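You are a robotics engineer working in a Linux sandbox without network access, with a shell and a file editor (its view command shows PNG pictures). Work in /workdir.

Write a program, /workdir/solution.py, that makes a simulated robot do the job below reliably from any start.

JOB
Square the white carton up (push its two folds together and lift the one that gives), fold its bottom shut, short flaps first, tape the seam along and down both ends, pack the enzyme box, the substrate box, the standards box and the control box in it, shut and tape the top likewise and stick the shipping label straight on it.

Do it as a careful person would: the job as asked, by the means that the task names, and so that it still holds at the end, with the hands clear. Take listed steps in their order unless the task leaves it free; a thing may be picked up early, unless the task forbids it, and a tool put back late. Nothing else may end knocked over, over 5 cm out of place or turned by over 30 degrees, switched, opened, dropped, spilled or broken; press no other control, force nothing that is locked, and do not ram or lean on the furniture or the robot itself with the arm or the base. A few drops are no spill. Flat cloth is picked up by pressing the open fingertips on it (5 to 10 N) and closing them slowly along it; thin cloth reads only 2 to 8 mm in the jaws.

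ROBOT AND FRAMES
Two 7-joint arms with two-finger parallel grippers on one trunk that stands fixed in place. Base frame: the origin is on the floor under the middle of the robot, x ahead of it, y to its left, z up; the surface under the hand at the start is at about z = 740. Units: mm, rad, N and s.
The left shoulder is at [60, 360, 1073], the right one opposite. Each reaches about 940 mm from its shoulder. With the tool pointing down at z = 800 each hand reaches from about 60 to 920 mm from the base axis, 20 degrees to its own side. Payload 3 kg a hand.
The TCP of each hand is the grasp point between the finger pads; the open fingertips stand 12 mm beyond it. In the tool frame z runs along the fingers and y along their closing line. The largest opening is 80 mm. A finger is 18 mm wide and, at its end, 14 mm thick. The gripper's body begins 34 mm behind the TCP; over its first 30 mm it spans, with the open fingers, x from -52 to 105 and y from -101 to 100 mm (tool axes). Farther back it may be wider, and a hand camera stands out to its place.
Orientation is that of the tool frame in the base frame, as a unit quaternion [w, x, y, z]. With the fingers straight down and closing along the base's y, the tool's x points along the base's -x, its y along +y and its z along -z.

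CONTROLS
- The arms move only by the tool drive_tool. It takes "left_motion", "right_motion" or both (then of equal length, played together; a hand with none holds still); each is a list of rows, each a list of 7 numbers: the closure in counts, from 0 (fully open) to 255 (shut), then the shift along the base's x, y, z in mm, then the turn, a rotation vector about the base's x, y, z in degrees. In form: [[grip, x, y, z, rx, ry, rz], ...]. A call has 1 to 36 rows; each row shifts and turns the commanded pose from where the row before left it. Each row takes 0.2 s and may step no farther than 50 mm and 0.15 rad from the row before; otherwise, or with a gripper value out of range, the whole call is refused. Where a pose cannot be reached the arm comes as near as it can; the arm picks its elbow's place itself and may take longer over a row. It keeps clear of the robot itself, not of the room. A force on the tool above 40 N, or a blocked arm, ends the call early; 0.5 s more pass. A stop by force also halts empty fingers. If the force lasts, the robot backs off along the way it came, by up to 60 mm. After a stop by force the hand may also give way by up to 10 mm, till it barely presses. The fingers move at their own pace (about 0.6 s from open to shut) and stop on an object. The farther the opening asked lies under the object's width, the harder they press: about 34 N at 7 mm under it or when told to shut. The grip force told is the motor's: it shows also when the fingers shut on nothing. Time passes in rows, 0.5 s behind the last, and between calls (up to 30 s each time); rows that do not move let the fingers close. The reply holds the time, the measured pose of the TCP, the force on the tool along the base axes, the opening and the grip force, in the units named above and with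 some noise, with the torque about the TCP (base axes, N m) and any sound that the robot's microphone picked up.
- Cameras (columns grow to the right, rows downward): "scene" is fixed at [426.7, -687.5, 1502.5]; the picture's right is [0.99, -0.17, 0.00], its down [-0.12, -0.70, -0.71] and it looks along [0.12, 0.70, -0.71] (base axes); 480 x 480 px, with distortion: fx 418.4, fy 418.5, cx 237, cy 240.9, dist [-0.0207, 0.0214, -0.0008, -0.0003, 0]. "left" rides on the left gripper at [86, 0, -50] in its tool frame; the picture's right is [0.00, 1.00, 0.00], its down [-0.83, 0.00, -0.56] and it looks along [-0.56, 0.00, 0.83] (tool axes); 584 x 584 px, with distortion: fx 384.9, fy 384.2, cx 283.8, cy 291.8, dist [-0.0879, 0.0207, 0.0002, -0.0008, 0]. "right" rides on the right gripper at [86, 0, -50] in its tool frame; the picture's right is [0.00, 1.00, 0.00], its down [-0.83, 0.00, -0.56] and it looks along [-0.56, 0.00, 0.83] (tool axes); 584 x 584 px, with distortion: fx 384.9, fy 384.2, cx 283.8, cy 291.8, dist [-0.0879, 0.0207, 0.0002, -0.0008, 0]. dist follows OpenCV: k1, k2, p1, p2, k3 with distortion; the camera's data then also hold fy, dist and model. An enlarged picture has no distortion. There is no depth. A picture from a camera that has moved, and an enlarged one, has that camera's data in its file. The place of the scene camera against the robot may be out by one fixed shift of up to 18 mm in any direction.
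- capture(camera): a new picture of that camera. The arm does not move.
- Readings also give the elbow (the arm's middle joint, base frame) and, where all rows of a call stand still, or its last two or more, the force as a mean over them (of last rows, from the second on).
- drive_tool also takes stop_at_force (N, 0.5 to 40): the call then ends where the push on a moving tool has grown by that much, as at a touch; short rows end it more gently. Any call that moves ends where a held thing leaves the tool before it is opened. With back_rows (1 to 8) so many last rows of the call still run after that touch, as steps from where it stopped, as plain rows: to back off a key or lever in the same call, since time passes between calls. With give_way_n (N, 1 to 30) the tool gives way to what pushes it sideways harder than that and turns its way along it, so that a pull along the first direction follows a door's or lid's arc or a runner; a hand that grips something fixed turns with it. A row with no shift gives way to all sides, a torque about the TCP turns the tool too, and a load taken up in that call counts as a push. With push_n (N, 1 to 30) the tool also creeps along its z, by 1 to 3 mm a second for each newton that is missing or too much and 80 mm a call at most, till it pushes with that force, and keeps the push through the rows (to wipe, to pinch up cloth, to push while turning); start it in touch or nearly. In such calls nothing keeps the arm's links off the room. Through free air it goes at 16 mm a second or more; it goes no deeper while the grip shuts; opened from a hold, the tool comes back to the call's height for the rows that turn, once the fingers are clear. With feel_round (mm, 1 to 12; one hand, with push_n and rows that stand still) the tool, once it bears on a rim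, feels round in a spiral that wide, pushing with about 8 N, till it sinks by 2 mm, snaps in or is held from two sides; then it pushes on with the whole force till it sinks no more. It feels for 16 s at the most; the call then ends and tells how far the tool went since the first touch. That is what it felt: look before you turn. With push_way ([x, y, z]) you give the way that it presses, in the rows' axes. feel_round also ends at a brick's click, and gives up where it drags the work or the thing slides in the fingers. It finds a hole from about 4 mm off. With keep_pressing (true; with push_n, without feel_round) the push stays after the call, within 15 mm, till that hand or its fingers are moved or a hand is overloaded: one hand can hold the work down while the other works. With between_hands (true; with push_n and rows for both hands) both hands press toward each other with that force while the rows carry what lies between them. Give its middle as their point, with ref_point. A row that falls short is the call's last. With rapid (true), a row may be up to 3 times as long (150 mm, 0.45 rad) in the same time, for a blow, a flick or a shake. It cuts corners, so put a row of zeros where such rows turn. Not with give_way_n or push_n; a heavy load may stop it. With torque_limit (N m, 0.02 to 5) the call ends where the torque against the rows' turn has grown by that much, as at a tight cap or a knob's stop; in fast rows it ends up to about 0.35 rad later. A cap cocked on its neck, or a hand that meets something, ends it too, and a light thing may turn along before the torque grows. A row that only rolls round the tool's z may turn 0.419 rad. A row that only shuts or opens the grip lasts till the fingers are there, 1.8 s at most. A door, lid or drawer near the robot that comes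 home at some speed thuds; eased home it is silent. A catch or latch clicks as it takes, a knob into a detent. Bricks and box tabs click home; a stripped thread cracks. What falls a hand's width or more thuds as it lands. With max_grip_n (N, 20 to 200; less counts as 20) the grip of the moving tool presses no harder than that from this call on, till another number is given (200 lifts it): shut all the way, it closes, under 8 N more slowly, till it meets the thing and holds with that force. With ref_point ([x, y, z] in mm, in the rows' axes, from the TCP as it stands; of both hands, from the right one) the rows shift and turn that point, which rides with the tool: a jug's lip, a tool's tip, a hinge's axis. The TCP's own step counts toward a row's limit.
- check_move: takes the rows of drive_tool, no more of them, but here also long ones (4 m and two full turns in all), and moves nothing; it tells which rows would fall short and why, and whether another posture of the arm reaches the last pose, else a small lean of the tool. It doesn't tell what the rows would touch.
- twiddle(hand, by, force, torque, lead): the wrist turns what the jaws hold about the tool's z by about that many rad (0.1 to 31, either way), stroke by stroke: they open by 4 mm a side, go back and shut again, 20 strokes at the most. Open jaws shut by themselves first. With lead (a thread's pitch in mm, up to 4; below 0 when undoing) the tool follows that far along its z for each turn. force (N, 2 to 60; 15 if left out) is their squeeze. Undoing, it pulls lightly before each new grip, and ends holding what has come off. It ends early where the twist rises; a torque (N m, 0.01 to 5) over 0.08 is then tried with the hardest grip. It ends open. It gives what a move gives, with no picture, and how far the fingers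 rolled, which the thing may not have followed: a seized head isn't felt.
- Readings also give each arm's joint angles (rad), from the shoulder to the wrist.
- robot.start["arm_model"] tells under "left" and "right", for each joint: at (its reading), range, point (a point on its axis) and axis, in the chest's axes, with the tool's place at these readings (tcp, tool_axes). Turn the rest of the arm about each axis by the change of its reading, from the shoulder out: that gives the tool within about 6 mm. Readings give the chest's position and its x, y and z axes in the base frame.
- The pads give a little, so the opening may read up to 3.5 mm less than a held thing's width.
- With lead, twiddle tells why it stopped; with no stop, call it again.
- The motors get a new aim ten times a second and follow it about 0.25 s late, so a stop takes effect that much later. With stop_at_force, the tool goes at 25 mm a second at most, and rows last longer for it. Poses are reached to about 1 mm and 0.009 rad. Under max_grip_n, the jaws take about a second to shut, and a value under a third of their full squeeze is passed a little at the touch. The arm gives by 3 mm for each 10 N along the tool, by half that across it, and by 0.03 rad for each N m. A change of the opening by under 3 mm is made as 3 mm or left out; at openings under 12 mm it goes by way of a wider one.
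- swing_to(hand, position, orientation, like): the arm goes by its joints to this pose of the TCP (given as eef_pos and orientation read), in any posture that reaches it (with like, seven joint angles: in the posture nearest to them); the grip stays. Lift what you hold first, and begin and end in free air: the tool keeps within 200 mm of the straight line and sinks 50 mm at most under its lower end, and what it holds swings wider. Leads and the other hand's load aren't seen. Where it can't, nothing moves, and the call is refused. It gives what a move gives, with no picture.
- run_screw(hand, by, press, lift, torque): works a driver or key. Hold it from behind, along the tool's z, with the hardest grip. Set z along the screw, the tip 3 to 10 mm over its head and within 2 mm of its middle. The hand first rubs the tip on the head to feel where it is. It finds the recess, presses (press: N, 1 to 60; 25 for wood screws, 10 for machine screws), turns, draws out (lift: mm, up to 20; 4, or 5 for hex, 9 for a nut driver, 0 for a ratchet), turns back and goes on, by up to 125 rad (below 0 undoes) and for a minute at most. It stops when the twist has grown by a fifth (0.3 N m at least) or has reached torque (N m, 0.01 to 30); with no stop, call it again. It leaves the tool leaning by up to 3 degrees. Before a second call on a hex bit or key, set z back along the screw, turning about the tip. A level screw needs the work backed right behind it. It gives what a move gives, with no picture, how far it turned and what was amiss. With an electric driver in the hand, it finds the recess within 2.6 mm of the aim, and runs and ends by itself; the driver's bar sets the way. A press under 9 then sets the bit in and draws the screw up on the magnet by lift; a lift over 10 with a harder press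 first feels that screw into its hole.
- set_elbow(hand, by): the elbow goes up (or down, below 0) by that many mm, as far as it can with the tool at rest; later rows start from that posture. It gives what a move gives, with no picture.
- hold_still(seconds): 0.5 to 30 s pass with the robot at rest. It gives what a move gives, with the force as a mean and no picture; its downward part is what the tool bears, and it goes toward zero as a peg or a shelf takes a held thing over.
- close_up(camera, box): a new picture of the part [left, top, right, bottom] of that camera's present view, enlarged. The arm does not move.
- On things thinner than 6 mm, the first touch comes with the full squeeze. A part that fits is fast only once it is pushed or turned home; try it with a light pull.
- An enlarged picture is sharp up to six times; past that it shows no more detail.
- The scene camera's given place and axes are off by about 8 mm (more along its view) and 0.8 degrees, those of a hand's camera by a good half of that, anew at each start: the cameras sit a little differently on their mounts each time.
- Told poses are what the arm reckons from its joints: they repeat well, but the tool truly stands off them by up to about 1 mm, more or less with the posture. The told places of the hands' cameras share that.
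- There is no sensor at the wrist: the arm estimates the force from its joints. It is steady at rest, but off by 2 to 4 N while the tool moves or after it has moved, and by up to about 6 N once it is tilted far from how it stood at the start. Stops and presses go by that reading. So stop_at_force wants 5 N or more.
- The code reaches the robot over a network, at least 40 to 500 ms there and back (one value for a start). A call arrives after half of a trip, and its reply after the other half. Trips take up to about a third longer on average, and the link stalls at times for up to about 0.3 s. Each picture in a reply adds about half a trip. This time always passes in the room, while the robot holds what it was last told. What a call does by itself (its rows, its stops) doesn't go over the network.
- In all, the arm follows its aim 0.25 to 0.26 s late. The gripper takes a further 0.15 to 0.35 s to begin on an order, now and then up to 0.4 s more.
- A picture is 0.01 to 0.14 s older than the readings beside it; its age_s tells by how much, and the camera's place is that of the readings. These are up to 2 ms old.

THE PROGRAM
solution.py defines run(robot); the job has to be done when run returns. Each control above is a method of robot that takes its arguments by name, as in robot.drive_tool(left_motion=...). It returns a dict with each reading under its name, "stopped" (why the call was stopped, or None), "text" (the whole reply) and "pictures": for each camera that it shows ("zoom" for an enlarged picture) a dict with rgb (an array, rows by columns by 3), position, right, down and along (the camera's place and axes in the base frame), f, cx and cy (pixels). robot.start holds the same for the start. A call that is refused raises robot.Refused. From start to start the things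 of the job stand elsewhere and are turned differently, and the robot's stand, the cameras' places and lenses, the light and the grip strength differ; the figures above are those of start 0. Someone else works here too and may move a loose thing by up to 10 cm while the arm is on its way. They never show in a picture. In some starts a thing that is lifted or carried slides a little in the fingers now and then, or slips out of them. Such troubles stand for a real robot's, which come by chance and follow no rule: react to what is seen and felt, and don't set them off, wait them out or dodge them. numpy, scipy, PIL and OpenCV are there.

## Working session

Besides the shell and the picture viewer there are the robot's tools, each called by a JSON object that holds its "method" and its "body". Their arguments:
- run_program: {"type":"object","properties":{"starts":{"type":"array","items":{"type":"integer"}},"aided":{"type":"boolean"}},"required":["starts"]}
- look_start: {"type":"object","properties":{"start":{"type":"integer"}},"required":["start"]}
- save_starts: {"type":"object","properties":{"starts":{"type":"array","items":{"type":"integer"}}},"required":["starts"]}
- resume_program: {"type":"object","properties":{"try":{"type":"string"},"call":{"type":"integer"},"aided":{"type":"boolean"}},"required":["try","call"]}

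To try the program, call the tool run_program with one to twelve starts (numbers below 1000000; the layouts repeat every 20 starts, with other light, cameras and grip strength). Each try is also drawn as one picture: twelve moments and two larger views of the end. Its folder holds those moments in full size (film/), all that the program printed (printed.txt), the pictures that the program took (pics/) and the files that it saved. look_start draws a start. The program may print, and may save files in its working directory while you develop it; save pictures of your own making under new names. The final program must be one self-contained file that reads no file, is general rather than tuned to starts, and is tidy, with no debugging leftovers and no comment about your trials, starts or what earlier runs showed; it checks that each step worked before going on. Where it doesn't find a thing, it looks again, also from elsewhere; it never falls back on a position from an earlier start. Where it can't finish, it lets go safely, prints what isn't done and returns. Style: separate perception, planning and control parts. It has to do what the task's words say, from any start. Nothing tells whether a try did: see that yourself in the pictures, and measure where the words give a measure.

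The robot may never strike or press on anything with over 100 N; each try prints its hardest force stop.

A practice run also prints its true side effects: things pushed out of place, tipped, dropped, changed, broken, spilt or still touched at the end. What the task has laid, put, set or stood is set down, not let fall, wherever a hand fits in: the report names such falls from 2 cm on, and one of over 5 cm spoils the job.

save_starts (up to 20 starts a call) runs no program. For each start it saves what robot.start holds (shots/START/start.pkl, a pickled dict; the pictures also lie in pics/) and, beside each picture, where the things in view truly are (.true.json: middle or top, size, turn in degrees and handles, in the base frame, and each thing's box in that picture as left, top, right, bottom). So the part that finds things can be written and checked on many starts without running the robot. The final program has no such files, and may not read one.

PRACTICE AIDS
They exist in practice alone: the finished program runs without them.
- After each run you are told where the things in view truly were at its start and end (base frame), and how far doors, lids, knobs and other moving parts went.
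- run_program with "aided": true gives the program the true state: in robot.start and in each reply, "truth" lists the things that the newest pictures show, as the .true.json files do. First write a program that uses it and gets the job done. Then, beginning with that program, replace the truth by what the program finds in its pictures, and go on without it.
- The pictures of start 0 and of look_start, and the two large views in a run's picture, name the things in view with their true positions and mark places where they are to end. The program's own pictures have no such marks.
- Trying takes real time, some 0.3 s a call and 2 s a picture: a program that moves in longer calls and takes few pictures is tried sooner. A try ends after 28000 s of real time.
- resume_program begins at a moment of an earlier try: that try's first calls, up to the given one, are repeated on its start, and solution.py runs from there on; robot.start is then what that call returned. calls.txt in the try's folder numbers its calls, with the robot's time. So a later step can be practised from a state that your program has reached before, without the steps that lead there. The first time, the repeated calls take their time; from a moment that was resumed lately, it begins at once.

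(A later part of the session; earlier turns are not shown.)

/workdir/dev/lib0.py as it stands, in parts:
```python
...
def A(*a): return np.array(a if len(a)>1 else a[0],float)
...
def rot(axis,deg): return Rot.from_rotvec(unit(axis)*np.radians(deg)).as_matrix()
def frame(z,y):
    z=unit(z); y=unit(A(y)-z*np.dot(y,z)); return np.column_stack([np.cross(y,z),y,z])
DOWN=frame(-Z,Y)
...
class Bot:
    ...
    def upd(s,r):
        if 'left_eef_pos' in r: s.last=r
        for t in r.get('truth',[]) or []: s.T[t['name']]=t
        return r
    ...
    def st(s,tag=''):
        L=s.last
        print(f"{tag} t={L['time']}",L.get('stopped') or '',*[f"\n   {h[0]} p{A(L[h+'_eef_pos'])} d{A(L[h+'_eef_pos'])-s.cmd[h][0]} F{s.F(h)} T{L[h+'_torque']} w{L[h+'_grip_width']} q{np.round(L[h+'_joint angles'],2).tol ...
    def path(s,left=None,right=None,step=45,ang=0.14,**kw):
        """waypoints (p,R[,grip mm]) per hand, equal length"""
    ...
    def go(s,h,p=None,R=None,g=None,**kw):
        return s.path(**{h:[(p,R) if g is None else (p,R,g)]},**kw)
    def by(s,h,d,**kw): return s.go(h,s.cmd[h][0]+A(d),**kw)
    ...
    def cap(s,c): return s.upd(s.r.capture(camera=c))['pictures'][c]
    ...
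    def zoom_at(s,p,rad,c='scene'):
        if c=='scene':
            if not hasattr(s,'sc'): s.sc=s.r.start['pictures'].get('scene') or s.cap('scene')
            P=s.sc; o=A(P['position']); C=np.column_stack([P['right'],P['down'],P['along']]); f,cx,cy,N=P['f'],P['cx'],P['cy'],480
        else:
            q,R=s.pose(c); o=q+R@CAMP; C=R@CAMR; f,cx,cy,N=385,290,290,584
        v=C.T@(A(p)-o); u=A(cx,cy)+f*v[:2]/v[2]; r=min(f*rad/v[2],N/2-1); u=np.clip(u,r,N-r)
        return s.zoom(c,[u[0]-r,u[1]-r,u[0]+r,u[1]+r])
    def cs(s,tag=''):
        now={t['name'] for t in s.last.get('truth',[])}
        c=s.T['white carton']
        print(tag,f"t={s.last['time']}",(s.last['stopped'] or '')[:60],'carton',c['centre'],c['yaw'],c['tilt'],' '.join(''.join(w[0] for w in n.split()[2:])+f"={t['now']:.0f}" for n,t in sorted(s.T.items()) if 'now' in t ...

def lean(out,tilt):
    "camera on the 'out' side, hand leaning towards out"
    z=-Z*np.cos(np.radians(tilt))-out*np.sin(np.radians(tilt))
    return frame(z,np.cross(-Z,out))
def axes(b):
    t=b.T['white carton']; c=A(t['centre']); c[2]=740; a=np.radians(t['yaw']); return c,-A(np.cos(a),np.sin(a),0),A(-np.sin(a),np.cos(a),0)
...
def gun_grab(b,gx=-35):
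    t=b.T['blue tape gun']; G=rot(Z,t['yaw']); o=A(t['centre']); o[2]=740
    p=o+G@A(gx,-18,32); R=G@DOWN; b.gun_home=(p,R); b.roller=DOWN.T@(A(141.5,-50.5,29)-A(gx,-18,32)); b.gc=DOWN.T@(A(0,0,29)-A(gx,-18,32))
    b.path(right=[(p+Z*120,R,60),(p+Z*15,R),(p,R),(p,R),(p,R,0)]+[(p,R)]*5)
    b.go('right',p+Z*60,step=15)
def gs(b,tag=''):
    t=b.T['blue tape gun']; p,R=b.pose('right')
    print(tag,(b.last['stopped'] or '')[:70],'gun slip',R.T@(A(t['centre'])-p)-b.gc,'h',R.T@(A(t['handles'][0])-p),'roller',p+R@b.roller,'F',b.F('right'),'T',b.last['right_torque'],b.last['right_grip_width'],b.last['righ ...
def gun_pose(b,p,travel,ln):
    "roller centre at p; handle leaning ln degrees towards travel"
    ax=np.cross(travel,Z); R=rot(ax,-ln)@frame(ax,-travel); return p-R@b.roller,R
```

{"method": "resume_program", "body": {"try": "008_start12", "call": 4, "aided": true}}

```text
start 12: the program ran to its end; ended at 82 s after 35 calls; force stops 1, the hardest at 43 N; side effects: kit carton left is still touched; kit carton left bottom is still touched; tape gun is still touched; picture: runs/010_start12/film.png
truly, at the start (base frame, mm): white carton middle [581.0, 90.0, 742.0], turned -93.0 degrees; enzyme box middle [472.0, 345.0, 758.0], turned 0.0 degrees; white carton inside top [537.0, 92.0, 828.0], turned -93.0 degrees; substrate box middle [620.0, 319.0, 759.0], turned 176.0 degrees; standards box middle [734.0, 297.0, 757.0], turned 45.0 degrees; control box middle [542.0, 499.0, 756.0], turned -172.0 degrees; white carton back top flap middle [666.0, -85.0, 752.0], turned to 0.0 degrees (shut 90.0, open 0.0); white carton back wall middle [572.0, -80.0, 752.0], turned to 178.0 degrees (shut 90.0, open 0.0); leaflet middle [885.0, -17.0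, 873.0], turned -89.0 degrees; blue tape gun middle [664.0, -334.0, 769.0], turned 0.0 degrees; white carton left bottom flap middle [494.0, 130.0, 749.0], turned to 0.0 degrees (shut 90.0, open 0.0); white carton left wall middle [583.0, 125.0, 749.0], turned to 2.0 degrees (shut 90.0, open 0.0); white carton back bottom flap middle [478.0, -75.0, 752.0], turned to 0.0 degrees (shut 90.0, open 0.0); white carton front bottom flap middle [488.0, 95.0, 742.0], turned to 0.0 degrees (shut 90.0, open 0.0); white carton front top flap middle [675.0, 85.0, 742.0], turned to 0.0 degrees (shut 90.0, open 0.0); white carton left top flap middle [673.0, 120.0, 749.0], turned to 0.0 degrees (shut 90.0, open 0.0)
truly, at the end (base frame, mm): white carton middle [581.0, 90.0, 742.0], turned -94.0 degrees; enzyme box middle [551.0, 520.0, 758.0], turned 0.0 degrees; substrate box middle [640.0, 520.0, 759.0], turned -180.0 degrees; standards box middle [729.0, 520.0, 757.0], turned 0.0 degrees; control box middle [460.0, 520.0, 756.0], turned -180.0 degrees; shipping label middle [581.0, -517.0, 815.0], turned -72.0 degrees; white carton left wall middle [584.0, 125.0, 749.0], turned to 2.0 degrees (shut 90.0, open 0.0); blue tape gun middle [756.0, -75.0, 872.0], turned 178.0 degrees; white carton left top flap middle [673.0, 119.0, 749.0], turned to 0.0 degrees (shut 90.0, open 0.0); white carton left bottom flap middle [494.0, 131.0, 749.0], turned to 0.0 degrees (shut 90.0, open 0.0); white carton front top flap middle [675.0, 84.0, 742.0], turned to 0.0 degrees (shut 90.0, open 0.0); white carton front bottom flap middle [488.0, 96.0, 742.0], turned to 0.1 degrees (shut 90.0, open 0.0); leaflet middle [909.0, -21.0, 873.0], turned -86.0 degrees; white carton back top flap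 middle [664.0, -85.0, 751.0], turned to 0.4 degrees (shut 90.0, open 0.0); white carton back wall middle [571.0, -80.0, 752.0], turned to 178.0 degrees (shut 90.0, open 0.0); white carton back bottom flap middle [477.0, -74.0, 752.0], turned to 0.0 degrees (shut 90.0, open 0.0)
truly, parts that move: white carton back top flap turns from 90 (shut) to 0 (open) degrees: 0 at the start, 0 to 0.8 on the way, 0.4 at the end; white carton back wall turns from 90 (shut) to 0 (open) degrees: 178 at the start, 178 to 178 on the way, 178 at the end; white carton left bottom flap turns from 90 (shut) to 0 (open) degrees: 0 at the start, 0 to 0 on the way, 0 at the end; white carton left wall turns from 90 (shut) to 0 (open) degrees: 2 at the start, 2 to 2 on the way, 2 at the end; white carton back bottom flap turns from 90 (shut) to 0 (open) degrees: 0 at the start, 0 to 0 on the way, 0 at the end; white carton front bottom flap turns from 90 (shut) to 0 (open) degrees: 0 at the start, 0 to 0.1 on the way, 0.1 at the end; white carton front top flap turns from 90 (shut) to 0 (open) degrees: 0 at the start, 0 to 0 on the way, 0 at the end; white carton left top flap turns from 90 (shut) to 0 (open) degrees: 0 at the start, 0 to 0 on the way, 0 at the end
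] F [-1.2 -0.1 -2.9] T [-0.31, -0.03, 0.0] 22.0 33.6 []
-2  gun slip [ 1.2 -0.6  6.4] h [59.7  0.3  8.4] roller [698.7 -81.4 764.8] F [-1.2  0.7 -3.2] T [-0.27, -0.02, 0.08] 22.0 34.2 []
-3  gun slip [ 1.8 -0.6  6.2] h [60.2  0.2  8.2] roller [698.9 -81.2 764.3] F [-1.2  0.3 -2.8] T [-0.18, -0.05, 0.07] 22.0 34.2 []
10  gun slip [ 1.9 -0.2  6.1] h [60.3  0.5  8.1] roller [688.4 -80.9 764.1] F [-0.7 -0.1 -4. ] T [-0.08, 0.07, -0.03] 22.0 34.1 []
30  gun slip [ 1.6 -0.3  6.4] h [60.   0.4  7.4] roller [669.4 -81.2 764.4] F [ 1.1  0.4 -3.3] T [-0.13, 0.12, 0.12] 22.0 33.8 []
60  gun slip [ 1.6 -0.7  6.4] h [60.1  0.   7.4] roller [638.8 -81.2 764.5] F [-1.7 -0.4 -3.3] T [-0.03, 0.05, -0.03] 22.0 33.8 []
100  gun slip [ 1.7 -0.7  6.6] h [60.2  0.4  7.6] roller [599.4 -81.4 764.4] F [-0.2 -0.6 -1.3] T [-0.14, 0.01, 0.07] 22.0 33.6 []
0  gun slip [ 1.5 -0.9  6.5] h [60.5  0.1  8.4] roller [599.4 -81.3 765. ] F [-3.   0.2 -3. ] T [-0.34, 0.04, -0.14] 22.0 34.1 []
-20  gun slip [ 1.9 -0.7  6.3] h [59.5 -0.1  7.9] roller [599.5 -80.5 764. ] F [-1.1  0.  -2.9] T [-0.26, 0.04, 0.01] 22.0 33.9 []
-35  gun slip [ 1.8 -0.8  6.9] h [59.7  0.3  8.3] roller [599.5 -80.1 764.6] F [-3.1  0.5 -4.3] T [0.07, -0.18, -0.28] 22.0 34.2 []
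-45  gun slip [ 1.7 -0.5  6.9] h [59.8 -0.5  7.6] roller [598.7 -81.3 772.6] F [-1.2 -1.5 12.2] T [-0.47, 0.28, -0.12] 22.0 33.8 []
-50  gun slip [ 1.2 -1.2  5.9] h [59.8  0.5  8.5] roller [601.4 -79.8 781.5] F [-0.1 -2.5 24.1] T [-0.6, 0.55, -0.11] 22.0 34.2 []
-55  gun slip [ 1.4 -0.9  6.1] h [60.5  0.8  8. ] roller [605.2 -80.3 789.3] F [ 8.4 -2.6 33. ] T [-0.43, 0.7, -0.23] 22.0 33.9 []
-60 stopped in row 5 (right hand): the force on the tool passed its limit  gun slip [ 1.7 -1.   6. ] h [60.1 -0.1  8.3] roller [608.8 -79.3 796.2] F [ 0.1 -0.9  1.2] T [-0.14, -0.12, -0.12] 22.0 33.7 []
up  gun slip [ 1.  -0.3  6.2] h [60.   0.   8.6] roller [608.1 -79.6 809.7] F [-1.6  0.2 -4.3] T [-0.12, -0.25, -0.13] 22.0 33.5 []
up  gun slip [ 1.4 -0.6  6. ] h [60.3 -0.4  8.4] roller [608.  -79.4 824.2] F [-1.4  0.2 -4.7] T [-0.1, -0.31, -0.09] 22.0 34.0 []
up  gun slip [ 1.4 -1.2  6.1] h [59.8 -0.1  8.5] roller [608.3 -79.5 839.7] F [-1.6  0.6 -4.7] T [-0.01, -0.25, -0.04] 22.0 34.0 []
 t=81.2  carton [581.0, 90.0, 742.0] -94.0 0 lw=2 FL [ 1.  -0.2 -0.4] FR [-1.6  0.6 -4.7]
[{'name': 'blue tape gun', 'centre': [756.0, -75.0, 871.0], 'size': [307.0, 125.0, 58.0], 'yaw': 178.0, 'tilt': 91, 'foot_top_z': [738.0, 1005.0], 'handles': [[827.0, -77.0, 935.0]]}]
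```

```bash
cd /workdir; ./p | head -7; ./v 3 500
```

```text
lift  gun slip [ 1.6 -0.4  6.7] h [59.6 -0.2  8.5] roller [ 805.2 -384.8  827.7] F [-0.5 -0.5 -3.9] T [-0.12, 0.29, 0.09] 22.0 33.2 []
 t=42.2  carton [582.0, 90.0, 742.0] -93.0 0 lw=2 FL [-2.7 -1.6 14.5] FR [-0.9  0.  -4.8]
up  gun slip [ 1.1 -0.9  6.4] h [59.6  0.3  7.7] roller [699.6 -80.8 782. ] F [-0.9  0.7 -3.7] T [-0.22, 0.07, 0.17] 22.0 34.0 []
 t=49.4  
   l p[585.2 149.9 763.6] d[ 1.1 -0.   6.6] F[-2.9 -2.5 15.5] T[0.13, 0.25, -0.09] w79.5 q[-0.28, 0.71, 0.57, 2.17, -0.05, 0.3, -1.41] 
   r p[669.3 -84.5 958.9] d[-0.9 -1.5  0.9] F[-0.9  0.7 -3.7] T[-0.22, 0.07, 0.17] w22.0 q[-0.05, 0.65, 0.21, 1.83, 1.58, 1.4, 0.31]
2  gun slip [ 1.8 -0.6  6.1] h [60.2  0.2  8.2] roller [698.9 -80.7 768.3] F [-1.2  0.6 -1.4] T [-0.41, 0.08, 0.05] 22.0 33.9 []
```

View /workdir/tmp/m1.jpg

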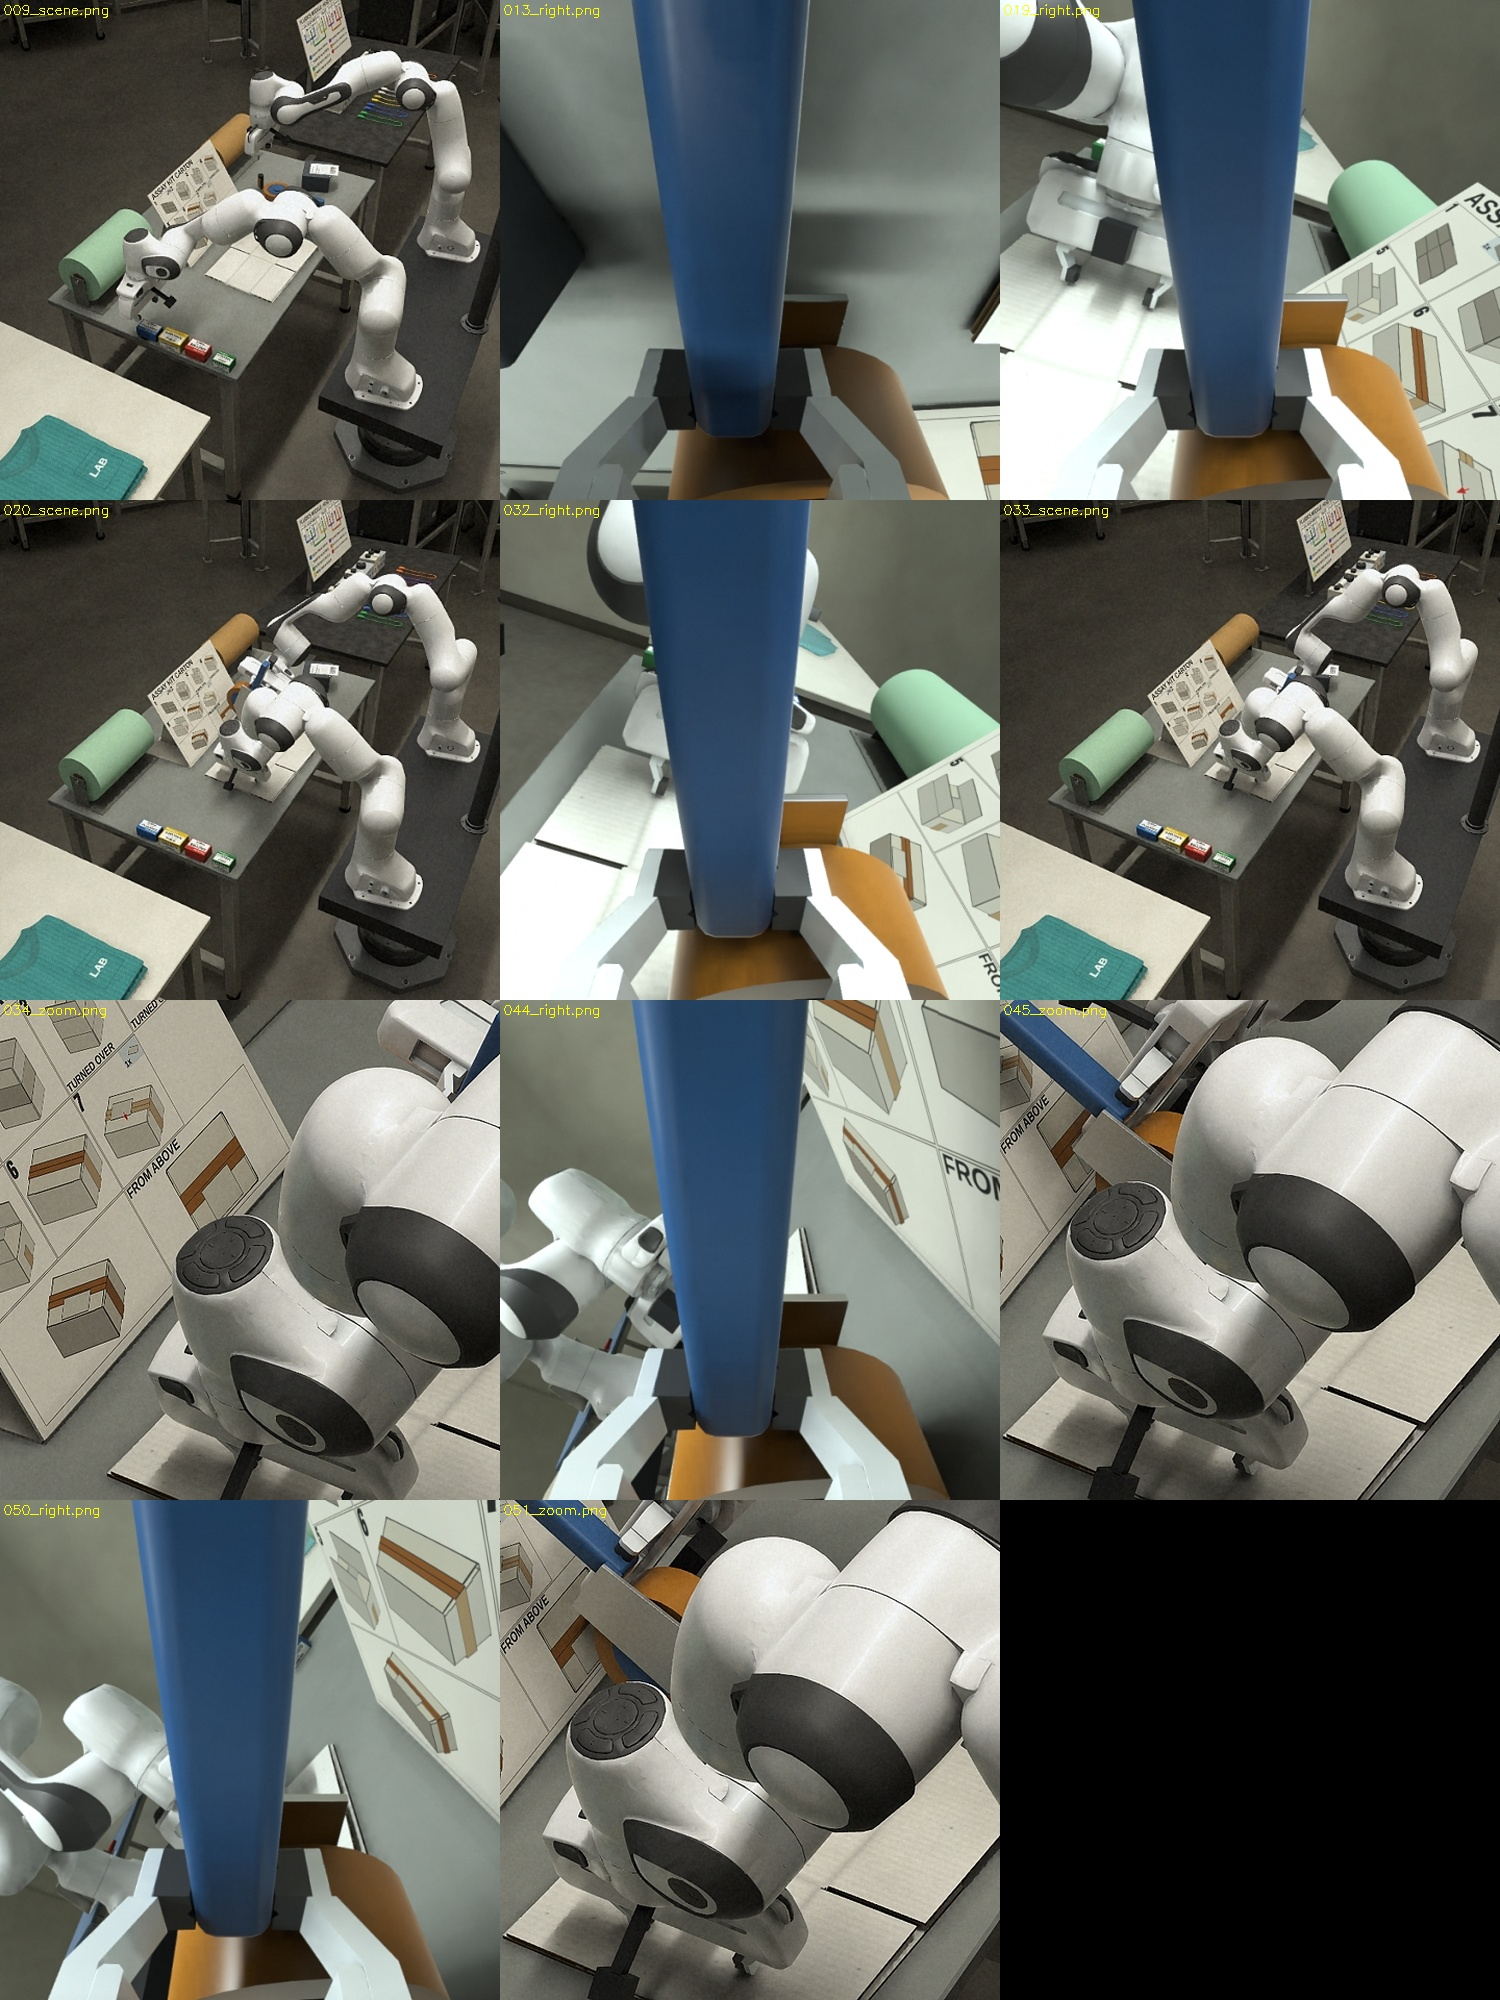

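```bash
cd /workdir; cat > dev/e4.py <<'E'
def run(robot):
    b=Bot(robot); b.cap('scene'); c,u,v=axes(b)
    gun_grab(b); gs(b,'lift')
    p=c+u*60+Z*21; R=lean(u,25); b.path(left=[(p+Z*80,R,80),(p+Z*10,R)]); b.go('left',p,step=2); b.cs()
    o=A(640,-60,754+12)
    b.path(right=[(b.cmd['right'][0]+A(-100,0,150),None),gun_pose(b,o+A(-100,-150,150),-X,0),gun_pose(b,o+Z*15,-X,20)],step=30,ang=.1); gs(b,'up')
    for dz in(-4,-6,-8): b.go('right',*gun_pose(b,o+Z*dz,-X,20),step=3); gs(b,dz)
    for dx in(10,30,60,100): b.go('right',*gun_pose(b,o-Z*8-X*dx,-X,20),step=4); gs(b,dx)
    print(b.last['text'].split('\n')[-4:]); b.zoom_at(o-X*60,100,'left'); o=o-X*100
    for i in range(4):
        b.by('right',Z*15,step=4); gs(b,'up')
        if i%2: b.zoom_at(o+X*40,100,'left')
    for ln in(0,-30,-60,-80):
        b.go('right',*gun_pose(b,o+Z*52-X*100,-X,ln),step=8,ang=.05); gs(b,ln)
        if ln in(-30,-60,-80): b.cap('left')
    b.cs(); print([t for n,t in b.T.items() if 'tape' in n])
E
./mk lib0.py e4.py
```

```text
(no output)
```

{"method": "resume_program", "body": {"try": "008_start12", "call": 4, "aided": true}}

```text
start 12: the program ran to its end; ended at 80 s after 27 calls; force stops 1, the hardest at 46 N; side effects: kit carton left is still touched; kit carton left bottom is still touched; kit carton left top is still touched; tape gun is still touched; kit carton back top is still touched; picture: runs/011_start12/film.png
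truly, at the start (base frame, mm): white carton middle [581.0, 90.0, 742.0], turned -93.0 degrees; enzyme box middle [472.0, 345.0, 758.0], turned 0.0 degrees; white carton inside top [537.0, 92.0, 828.0], turned -93.0 degrees; substrate box middle [620.0, 319.0, 759.0], turned 176.0 degrees; standards box middle [734.0, 297.0, 757.0], turned 45.0 degrees; control box middle [542.0, 499.0, 756.0], turned -172.0 degrees; white carton back top flap middle [666.0, -85.0, 752.0], turned to 0.0 degrees (shut 90.0, open 0.0); white carton back wall middle [572.0, -80.0, 752.0], turned to 178.0 degrees (shut 90.0, open 0.0); leaflet middle [885.0, -17.0, 873.0], turned -89.0 degrees; blue tape gun middle [664.0, -334.0, 769.0], turned 0.0 degrees; white carton left bottom flap middle [494.0, 130.0, 749.0], turned to 0.0 degrees (shut 90.0, open 0.0); white carton left wall middle [583.0, 125.0, 749.0], turned to 2.0 degrees (shut 90.0, open 0.0); white carton back bottom flap middle [478.0, -75.0, 752.0], turned to 0.0 degrees (shut 90.0, open 0.0); white carton front bottom flap middle [488.0, 95.0, 742.0], turned to 0.0 degrees (shut 90.0, open 0.0); white carton front top flap middle [675.0, 85.0, 742.0], turned to 0.0 degrees (shut 90.0, open 0.0); white carton left top flap middle [673.0, 120.0, 749.0], turned to 0.0 degrees (shut 90.0, open 0.0)
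truly, at the end (base frame, mm): white carton middle [582.0, 90.0, 743.0], turned -93.0 degrees; enzyme box middle [551.0, 520.0, 758.0], turned 0.0 degrees; substrate box middle [640.0, 520.0, 759.0], turned -180.0 degrees; standards box middle [729.0, 520.0, 757.0], turned 0.0 degrees; control box middle [460.0, 520.0, 756.0], turned -180.0 degrees; shipping label middle [581.0, -517.0, 815.0], turned -72.0 degrees; white carton left wall middle [583.0, 125.0, 750.0], turned to 2.0 degrees (shut 90.0, open 0.0); blue tape gun middle [597.0, -53.0, 826.0], turned 179.0 degrees; white carton left top flap middle [673.0, 120.0, 750.0], turned to 0.0 degrees (shut 90.0, open 0.0); white carton left bottom flap middle [494.0, 129.0, 750.0], turned to 0.0 degrees (shut 90.0, open 0.0); white carton back top flap middle [666.0, -85.0, 751.0], turned to 0.4 degrees (shut 90.0, open 0.0); white carton front top flap middle [675.0, 84.0, 743.0], turned to 0.1 degrees (shut 90.0, open 0.0); white carton back wall middle [572.0, -80.0, 751.0], turned to 178.0 degrees (shut 90.0, open 0.0); white carton front bottom flap middle [488.0, 95.0, 743.0], turned to 0.1 degrees (shut 90.0, open 0.0); white carton back bottom flap middle [479.0, -75.0, 751.0], turned to 0.0 degrees (shut 90.0, open 0.0); leaflet middle [885.0, -17.0, 873.0], turned -89.0 degrees
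truly, parts that move: white carton back top flap turns from 90 (shut) to 0 (open) degrees: 0 at the start, 0 to 0.4 on the way, 0.4 at the end; white carton back wall turns from 90 (shut) to 0 (open) degrees: 178 at the start, 178 to 178 on the way, 178 at the end; white carton left bottom flap turns from 90 (shut) to 0 (open) degrees: 0 at the start, 0 to 0 on the way, 0 at the end; white carton left wall turns from 90 (shut) to 0 (open) degrees: 2 at the start, 2 to 2 on the way, 2 at the end; white carton back bottom flap turns from 90 (shut) to 0 (open) degrees: 0 at the start, 0 to 0 on the way, 0 at the end; white carton front bottom flap turns from 90 (shut) to 0 (open) degrees: 0 at the start, 0 to 0.1 on the way, 0.1 at the end; white carton front top flap turns from 90 (shut) to 0 (open) degrees: 0 at the start, 0 to 0.1 on the way, 0.1 at the end; white carton left top flap turns from 90 (shut) to 0 (open) degrees: 0 at the start, 0 to 0 on the way, 0 at the end
1  0.3  1.9] T [-0.41, 0.02, 0.05] 22.0 34.1 []
-6  gun slip [ 0.9 -0.6  6.9] h [59.8  0.   7.9] roller [641.8 -60.9 764.1] F [-1.7  0.1  6.7] T [-0.49, -0.01, 0.04] 22.0 33.9 []
-8  gun slip [ 1.2 -0.8  6.7] h [60.2  0.1  8.6] roller [642.4 -60.6 763.9] F [-2.2 -0.3 11.4] T [-0.57, -0.11, 0.03] 22.0 34.3 []
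10  gun slip [ 1.3 -0.8  6.8] h [59.9 -0.1  7.6] roller [635.3 -60.7 763.9] F [-0.2  0.6  7.2] T [-0.25, -0.44, -0.03] 22.0 34.5 []
30  gun slip [ 1.1 -1.   6.6] h [59.8  0.2  7.7] roller [616.1 -60.1 764.2] F [0.8 0.  8.1] T [-0.12, -0.52, 0.02] 22.0 34.0 []
60  gun slip [ 1.  -0.8  6.1] h [59.7  0.4  8.2] roller [585.9 -59.6 764.2] F [1.5 0.6 9.3] T [-0.15, -0.52, 0.05] 22.0 34.0 []
100  gun slip [ 1.2 -0.8  6.4] h [59.9  0.3  8.3] roller [546.1 -60.1 764. ] F [-0.3  0.3 10.9] T [-0.16, -0.55, -0.1] 22.0 33.8 []
['right_elbow: [251.1, -333.8, 1336.0]', "right joints allow a turn about the tool's z of: [1.92, -3.665]", 'chest position: [-0.4, -0.0, 1073.0]', 'chest axes: [[1.0, 0.0, 0.0003], [0.0, 1.0, 0.0], [-0.0003, 0.0, 1.0]]']
up  gun slip [ 1.9 -0.   7. ] h [59.8 -0.2  7.9] roller [540.9 -60.7 774. ] F [-0.7 -0.9 -3.3] T [-0.3, 0.11, 0.02] 22.0 34.4 []
up  gun slip [ 1.6 -0.4  6.4] h [59.5 -0.6  8.2] roller [540.2 -61.5 789.4] F [-0.9  0.5 -5.1] T [0.05, -0.01, -0.04] 22.0 33.7 []
up  gun slip [ 1.8 -0.5  6.9] h [60.3  0.6  7.7] roller [540.3 -61.  804.3] F [-3.  -0.4 -4.7] T [0.01, 0.12, -0.3] 22.0 33.9 []
up  gun slip [ 1.3 -0.9  6.8] h [59.8  0.2  7.7] roller [540.5 -61.5 819.9] F [-2.  -0.1 -4.8] T [0.04, 0.22, -0.1] 22.0 34.4 []
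0  gun slip [ 1.9 -0.7  6. ] h [60.  -0.5  8.2] roller [440.5 -60.7 819.4] F [-0.9  0.1 -3.7] T [-0.13, -0.03, -0.04] 22.0 34.0 []
-30  gun slip [ 1.6 -0.8  7. ] h [59.7  0.7  8.3] roller [440.7 -60.7 819.6] F [-3.1  0.8 -2.6] T [-0.36, -0.13, -0.32] 22.0 33.8 []
-60  gun slip [ 1.4 -0.8  6.9] h [59.8 -0.1  7.8] roller [440.6 -61.1 818.9] F [-1.8 -0.7 -2.9] T [-0.36, -0.32, -0.15] 22.0 34.5 []
-80 stopped in row 8 (right hand): the force on the tool passed its limit  gun slip [ 1.2 -0.4  6.1] h [60.3 -0.1  8.6] roller [446.1 -58.9 836.5] F [-1.  -0.4  3.4] T [-0.43, -0.51, -0.05] 22.0 33.9 []
 t=79.7 stopped in row 8 (right hand): the force on the tool passed  carton [582.0, 90.0, 743.0] -93.0 0 lw=2 FL [1.2 1.9 3.2] FR [-1.  -0.4  3.4]
[{'name': 'blue tape gun', 'centre': [597.0, -53.0, 826.0], 'size': [307.0, 125.0, 58.0], 'yaw': 179.0, 'tilt': 89, 'foot_top_z': [726.0, 927.0], 'handles': [[683.0, -54.0, 868.0]]}]
```

```bash
cd /workdir; ./p | head -7; F='left|zoom' ./v 3 500
```

```text
lift  gun slip [ 1.6 -0.4  6.7] h [59.6 -0.2  8.5] roller [ 805.2 -384.8  827.7] F [-0.5 -0.5 -3.9] T [-0.12, 0.29, 0.09] 22.0 33.2 []
 t=42.0  carton [581.0, 90.0, 742.0] -93.0 0 lw=2 FL [-1.9 -1.   8.6] FR [-1.   0.  -4.3]
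up  gun slip [ 1.5 -0.2  6. ] h [60.4  0.   7.9] roller [640.9 -60.7 781.4] F [-1.6  0.1 -3.6] T [-0.04, 0.11, 0.16] 22.0 33.9 []
-4  gun slip [ 0.8 -0.8  6.1] h [59.7 -0.4  8.1] roller [641.5 -60.9 764.2] F [-1.1  0.3  1.9] T [-0.41, 0.02, 0.05] 22.0 34.1 []
-6  gun slip [ 0.9 -0.6  6.9] h [59.8  0.   7.9] roller [641.8 -60.9 764.1] F [-1.7  0.1  6.7] T [-0.49, -0.01, 0.04] 22.0 33.9 []
-8  gun slip [ 1.2 -0.8  6.7] h [60.2  0.1  8.6] roller [642.4 -60.6 763.9] F [-2.2 -0.3 11.4] T [-0.57, -0.11, 0.03] 22.0 34.3 []
10  gun slip [ 1.3 -0.8  6.8] h [59.9 -0.1  7.6] roller [635.3 -60.7 763.9] F [-0.2  0.6  7.2] T [-0.25, -0.44, -0.03] 22.0 34.5 []
```

View /workdir/tmp/m1.jpg

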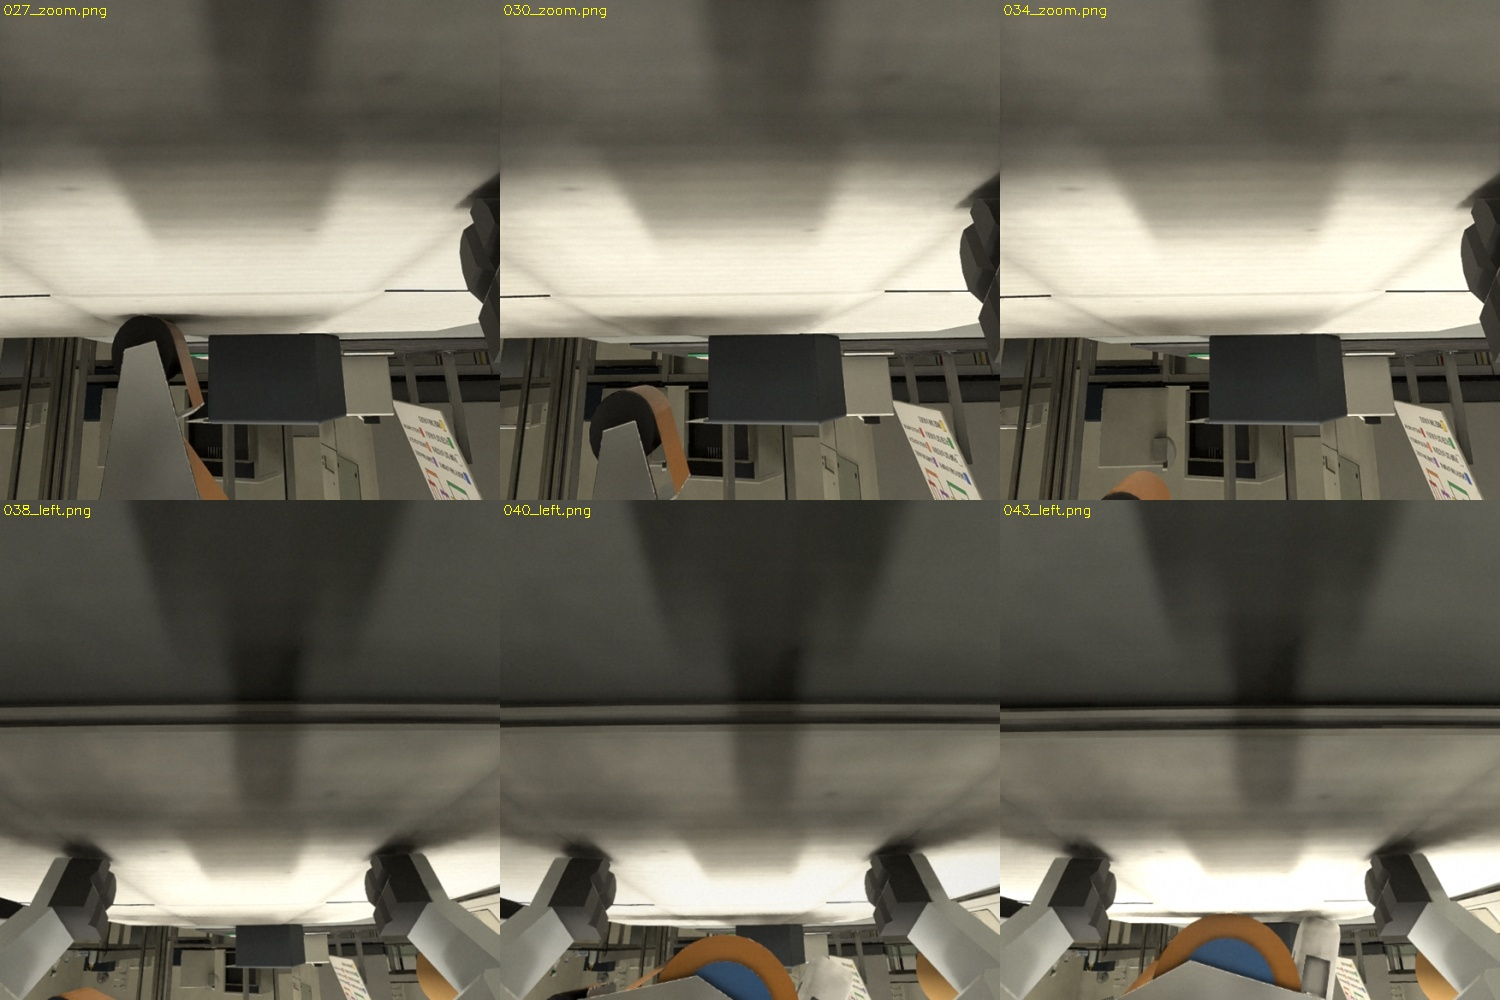

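```bash
cd /workdir
cat > dev/steps.py <<'E'
def drag(b,q):
    c,u,v=axes(b); R=frame(-Z,u); p=c-u*60+Z*26
    b.path(right=[(p+Z*60,R,80),(p+Z*6,R)]); b.go('right',p-Z*4,step=2)
    b.go('right',A(q[0],q[1]-60,b.cmd['right'][0][2]),DOWN,step=10,ang=.03); b.by('right',Z*80); b.cs('drag')
def square(b):
    c,u,v=axes(b); RL=lean(u,0)
    def tip(p,R,z=6): return p-R@A(-9,0,z),R,50
    def fork(p,t,z): R=rot(v,t)@frame(-Z,u); return p-R@A(0,-40,z),R,80
    D=lambda th:-u*np.cos(np.radians(th))+Z*np.sin(np.radians(th))
    b.path(left=[tip(c+u*135+Z*120,RL)],right=[fork(c-u*305+Z*80,12,12)])
    b.path(left=[tip(c+u*128+Z*8,RL)],right=[fork(c-u*300+Z*5,12,12)],step=15)
    b.path(left=[tip(c+u*119+Z*8,RL)],right=[fork(c-u*294+Z*5,12,12)],step=5)
    b.path(right=[fork(c-u*285+Z*5,12,12)],step=2)
    L=[];Rr=[]
    for th in (8,14,20,30,45,60):
        k=np.clip((th-30)/50,0,1)
        L.append(tip(c+u*(119+4*k)+Z*8+D(th)*25*k,lean(u,40*k))); Rr.append(fork(c-u*(116+min(7,th/6))+Z*3+D(th)*170,12,7))
    def top(th,t=6): R=rot(v,t)@frame(-Z,u); return c-u*123+Z*3+D(th)*170+u*79+Z*3.5-R@A(0,40,12),R,80
    b.path(left=L+[tip(c+u*123+Z*8+D(th)*25,lean(u,40)) for th in (70,80,88)],right=Rr+[top(th) for th in (70,80,88)],step=6,ang=.05)
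    off=-Z*3; b.by('right',off); b.cs('press')
    b.path(left=[(b.cmd['left'][0]+u*20+Z*50,None),(b.cmd['left'][0]+u*250+Z*220,DOWN)],step=20)
    b.path(right=[(top(x)[0]+off,None) for x in np.linspace(88,134,20)[1:]]); b.cs('over')
    b.upd(b.r.hold_still(seconds=20)); b.cs()
    b.path(right=[(top(x)[0]+off,None) for x in np.linspace(134,88,15)[1:]])
    b.by('right',Z*5); b.by('right',Z*5-u*30,step=5); b.by('right',Z*60); b.cs('rel')
def stand(b,q):
    c,u,v=axes(b); th=np.radians(b.T['white carton left wall']['now'])
    R0=frame(v,-Z); R0=rot(Z,25)@R0; E=c+v*135-u*170*np.cos(th); rel=-v*255+Z*175
    p=E+rel; b.path(right=[(p-v*80+Z*70,None),(p-v*70,R0,40)],ang=.1); b.st()
    b.path(right=[(p,R0),(p,R0),(p,R0,0)]+[(p,R0)]*4,step=10); b.cs('pinch'); b.cap('right')
    for a0 in(0,30,60):
        b.path(right=[(E-v*200*np.sin(np.radians(a))+rot(u,a)@rel+Z*1,rot(u,a)@R0) for a in range(a0+3,a0+31,3)]); b.cs(a0+30)
    b.cap('scene'); p,R=b.cmd['right']; m=E-v*(200-88); Q=frame(Z,u).T
    b.path(right=[(m+(A(*q,740)-m)*k+rot(Z,-90*k)@Q@(p-m),rot(Z,-90*k)@Q@R) for k in np.linspace(0,1,25)]); b.cs('yaw'); b.st()
    p,R=b.cmd['right']; b.path(right=[(p,R,40)]*4+[(p+Z*60,R),(p+Z*80-Y*150,DOWN)],step=20); b.cap('scene'); b.cs('free')
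E
cat > dev/e5.py <<'E'
def run(robot):
    b=Bot(robot); b.cap('scene'); drag(b,(570,120)); square(b); stand(b,(550,50))
    for n,t in b.T.items():
        if 'carton' in n: print(n[13:],t.get('centre'),t.get('pivot'),t.get('foot_top_z',''))
E
./mk lib0.py steps.py e5.py
```

```text
(no output)
```

{"method": "resume_program", "body": {"try": "008_start12", "call": 4, "aided": true}}

```text
start 12: the program ran to its end; ended at 125 s after 29 calls; force stops 0; side effects: none; picture: runs/012_start12/film.png
truly, at the start (base frame, mm): white carton middle [581.0, 90.0, 742.0], turned -93.0 degrees; enzyme box middle [472.0, 345.0, 758.0], turned 0.0 degrees; white carton inside top [537.0, 92.0, 828.0], turned -93.0 degrees; substrate box middle [620.0, 319.0, 759.0], turned 176.0 degrees; standards box middle [734.0, 297.0, 757.0], turned 45.0 degrees; control box middle [542.0, 499.0, 756.0], turned -172.0 degrees; white carton back top flap middle [666.0, -85.0, 752.0], turned to 0.0 degrees (shut 90.0, open 0.0); white carton back wall middle [572.0, -80.0, 752.0], turned to 178.0 degrees (shut 90.0, open 0.0); leaflet middle [885.0, -17.0, 873.0], turned -89.0 degrees; blue tape gun middle [664.0, -334.0, 769.0], turned 0.0 degrees; white carton left bottom flap middle [494.0, 130.0, 749.0], turned to 0.0 degrees (shut 90.0, open 0.0); white carton left wall middle [583.0, 125.0, 749.0], turned to 2.0 degrees (shut 90.0, open 0.0); white carton back bottom flap middle [478.0, -75.0, 752.0], turned to 0.0 degrees (shut 90.0, open 0.0); white carton front bottom flap middle [488.0, 95.0, 742.0], turned to 0.0 degrees (shut 90.0, open 0.0); white carton front top flap middle [675.0, 85.0, 742.0], turned to 0.0 degrees (shut 90.0, open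 0.0); white carton left top flap middle [673.0, 120.0, 749.0], turned to 0.0 degrees (shut 90.0, open 0.0)
truly, at the end (base frame, mm): white carton middle [549.0, 135.0, 876.0], turned -178.0 degrees; enzyme box middle [551.0, 520.0, 758.0], turned 0.0 degrees; substrate box middle [640.0, 520.0, 759.0], turned -180.0 degrees; standards box middle [729.0, 520.0, 757.0], turned 0.0 degrees; control box middle [460.0, 520.0, 756.0], turned -180.0 degrees; shipping label middle [581.0, -517.0, 815.0], turned -72.0 degrees; white carton back bottom flap middle [544.0, -36.0, 970.0], turned to 3.2 degrees (shut 90.0, open 0.0); white carton back wall middle [544.0, -38.0, 876.0], turned to 93.3 degrees (shut 90.0, open 0.0); white carton right bottom flap middle [424.0, 45.0, 966.0], turned to -0.4 degrees (shut 90.0, open 0.0); white carton left bottom flap middle [668.0, 52.0, 966.0], turned to -0.0 degrees (shut 90.0, open 0.0); white carton back top flap middle [544.0, -40.0, 783.0], turned to -2.7 degrees (shut 90.0, open 0.0); white carton right wall middle [425.0, 45.0, 876.0], turned to 86.7 degrees (shut 90.0, open 0.0); white carton left wall middle [668.0, 52.0, 876.0], turned to 86.7 degrees (shut 90.0, open 0.0); white carton front bottom flap middle [549.0, 135.0, 970.0], turned to 0.4 degrees (shut 90.0, open 0.0); blue tape gun middle [664.0, -334.0, 769.0], turned 0.0 degrees; white carton right top flap middle [425.0, 45.0, 787.0], turned to 0.2 degrees (shut 90.0, open 0.0)
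truly, parts that move: white carton back top flap turns from 90 (shut) to 0 (open) degrees: 0 at the start, -16.9 to 5.4 on the way, -2.7 at the end; white carton back wall turns from 90 (shut) to 0 (open) degrees: 178 at the start, 45 to 178 on the way, 93.3 at the end; white carton left bottom flap turns from 90 (shut) to 0 (open) degrees: 0 at the start, 0 to 0 on the way, -0 at the end; white carton left wall turns from 90 (shut) to 0 (open) degrees: 2 at the start, 2 to 135 on the way, 86.7 at the end; white carton back bottom flap turns from 90 (shut) to 0 (open) degrees: 0 at the start, -9.2 to 11.2 on the way, 3.2 at the end; white carton front bottom flap turns from 90 (shut) to 0 (open) degrees: 0 at the start, 0 to 0.9 on the way, 0.4 at the end; white carton front top flap turns from 90 (shut) to 0 (open) degrees: 0 at the start, -1.4 to 6.8 on the way, 1.4 at the end; white carton left top flap turns from 90 (shut) to 0 (open) degrees: 0 at the start, -0.1 to 0 on the way, -0.1 at the end
drag t=37.6  carton [578.0, 117.0, 742.0] -94.0 0 lw=2 FL [0.5 0.7 0.2] FR [-0.6 -0.2 -0.8]
press t=57.0  carton [579.0, 112.0, 742.0] -94.0 0 fbf=1 lw=90 FL [ 0.9 -1.2 -0.7] FR [-1.5 -2.5  7.9]
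over t=65.9  carton [580.0, 120.0, 742.0] -94.0 0 fbf=1 lw=135 FL [-1.6 -0.3  0. ] FR [ 1.  -3.1  2.9]
 t=86.5  carton [580.0, 120.0, 742.0] -94.0 0 fbf=1 lw=135 FL [-1.4 -0.1  0.3] FR [ 0.6 -2.3  3. ]
rel t=94.2  carton [579.0, 115.0, 742.0] -94.0 0 fbf=1 lw=90 FL [ 0.   0.5 -1.3] FR [-0.7  0.  -0.8]
 t=101.1  
   l p[605.3 499.3 991.5] d[ 0.6  0.4 -0.3] F[ 0.1 -1.3  0.8] T[0.19, 0.21, -0.19] w49.8 q[-0.88, 0.17, 0.65, 2.11, -0.13, 0.9, -0.16] 
   r p[388.5 129.6 915.1] d[-1.   0.2  0.1] F[-0.8  1.9  1.5] T[0.0, -0.03, -0.06] w40.0 q[1.08, 0.42, 0.14, 2.36, -2.28, 1.37, 1.27]
pinch t=105.2  carton [586.0, 114.0, 742.0] -92.0 0 fbf=1 lw=90 FL [-0.9 -1.6  0.8] FR [-0.4  1.9  1.2]
30 t=108.1  carton [513.0, 122.0, 804.0] -92.0 27 bbf=-3 fbf=1 ftf=2 lw=89 FL [-2.  -1.6  0.2] FR [1.1 0.2 0. ]
60 t=110.8  carton [514.0, 126.0, 834.0] -92.0 47 bbf=-9 fbf=1 ftf=7 lw=85 FL [-1.3 -0.7  0.8] FR [-0.4  0.4  6. ]
90 t=113.6  carton [512.0, 138.0, 905.0] -94.0 101 bbf=11 btf=5 ftf=-1 lw=82 FL [-1.4  0.5 -0.6] FR [-0.5  0.8 12.2]
yaw t=119.5  carton [548.0, 137.0, 876.0] -178.0 91 bbf=2 btf=-17 ftf=4 lw=87 rw=87 FL [ 0.1  0.1 -1.7] FR [ 6.   0.  18.3]
 t=119.5  
   l p[605.5 499.2 991.4] d[ 0.8  0.3 -0.4] F[ 0.1  0.1 -1.7] T[0.01, 0.16, -0.04] w49.8 q[-0.88, 0.17, 0.64, 2.11, -0.13, 0.9, -0.16] 
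   r p[ 550.1  -35.9 1005.7] d[0.1 1.1 9.7] F[ 6.   0.  18.3] T[-0.25, 0.65, 0.57] w3.2 q[0.58, 0.07, 0.02, 2.27, -0.53, 0.48, 1.02]
free t=124.6  carton [549.0, 135.0, 876.0] -178.0 90 bbf=3 btf=-3 ftf=1 lw=87 rw=87 FL [-0.1 -2.  -0.9] FR [-0.8  0.9  0.2]
 [549.0, 135.0, 876.0] None [826.0, 927.0]
inside None None 
back top flap [544.0, -40.0, 783.0] [544.0, -38.0, 826.0] 
back wall [544.0, -38.0, 876.0] [424.0, -40.0, 876.0] 
back bottom flap [544.0, -36.0, 970.0] [544.0, -38.0, 927.0] 
front top flap [549.0, 134.0, 783.0] [549.0, 135.0, 826.0] 
left top flap [668.0, 52.0, 787.0] [668.0, 52.0, 830.0] 
left wall [668.0, 52.0, 876.0] [664.0, -33.0, 876.0] 
front bottom flap [549.0, 135.0, 970.0] [549.0, 135.0, 927.0] 
left bottom flap [668.0, 52.0, 966.0] [668.0, 52.0, 923.0] 
right wall [425.0, 45.0, 876.0] [429.0, 130.0, 876.0] 
right bottom flap [424.0, 45.0, 966.0] [425.0, 45.0, 923.0] 
right top flap [425.0, 45.0, 787.0] [425.0, 45.0, 830.0]
```

```bash
cd /workdir; ./p | head -3; N=3 ./v 3 450; tail -2 runs/012*/calls.txt
```

```text
drag t=37.6  carton [578.0, 117.0, 742.0] -94.0 0 lw=2 FL [0.5 0.7 0.2] FR [-0.6 -0.2 -0.8]
press t=57.0  carton [579.0, 112.0, 742.0] -94.0 0 fbf=1 lw=90 FL [ 0.9 -1.2 -0.7] FR [-1.5 -2.5  7.9]
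over t=65.9  carton [580.0, 120.0, 742.0] -94.0 0 fbf=1 lw=135 FL [-1.6 -0.3  0. ] FR [ 1.  -3.1  2.9]
32 124.6 s drive_tool
33 124.7 s capture
```

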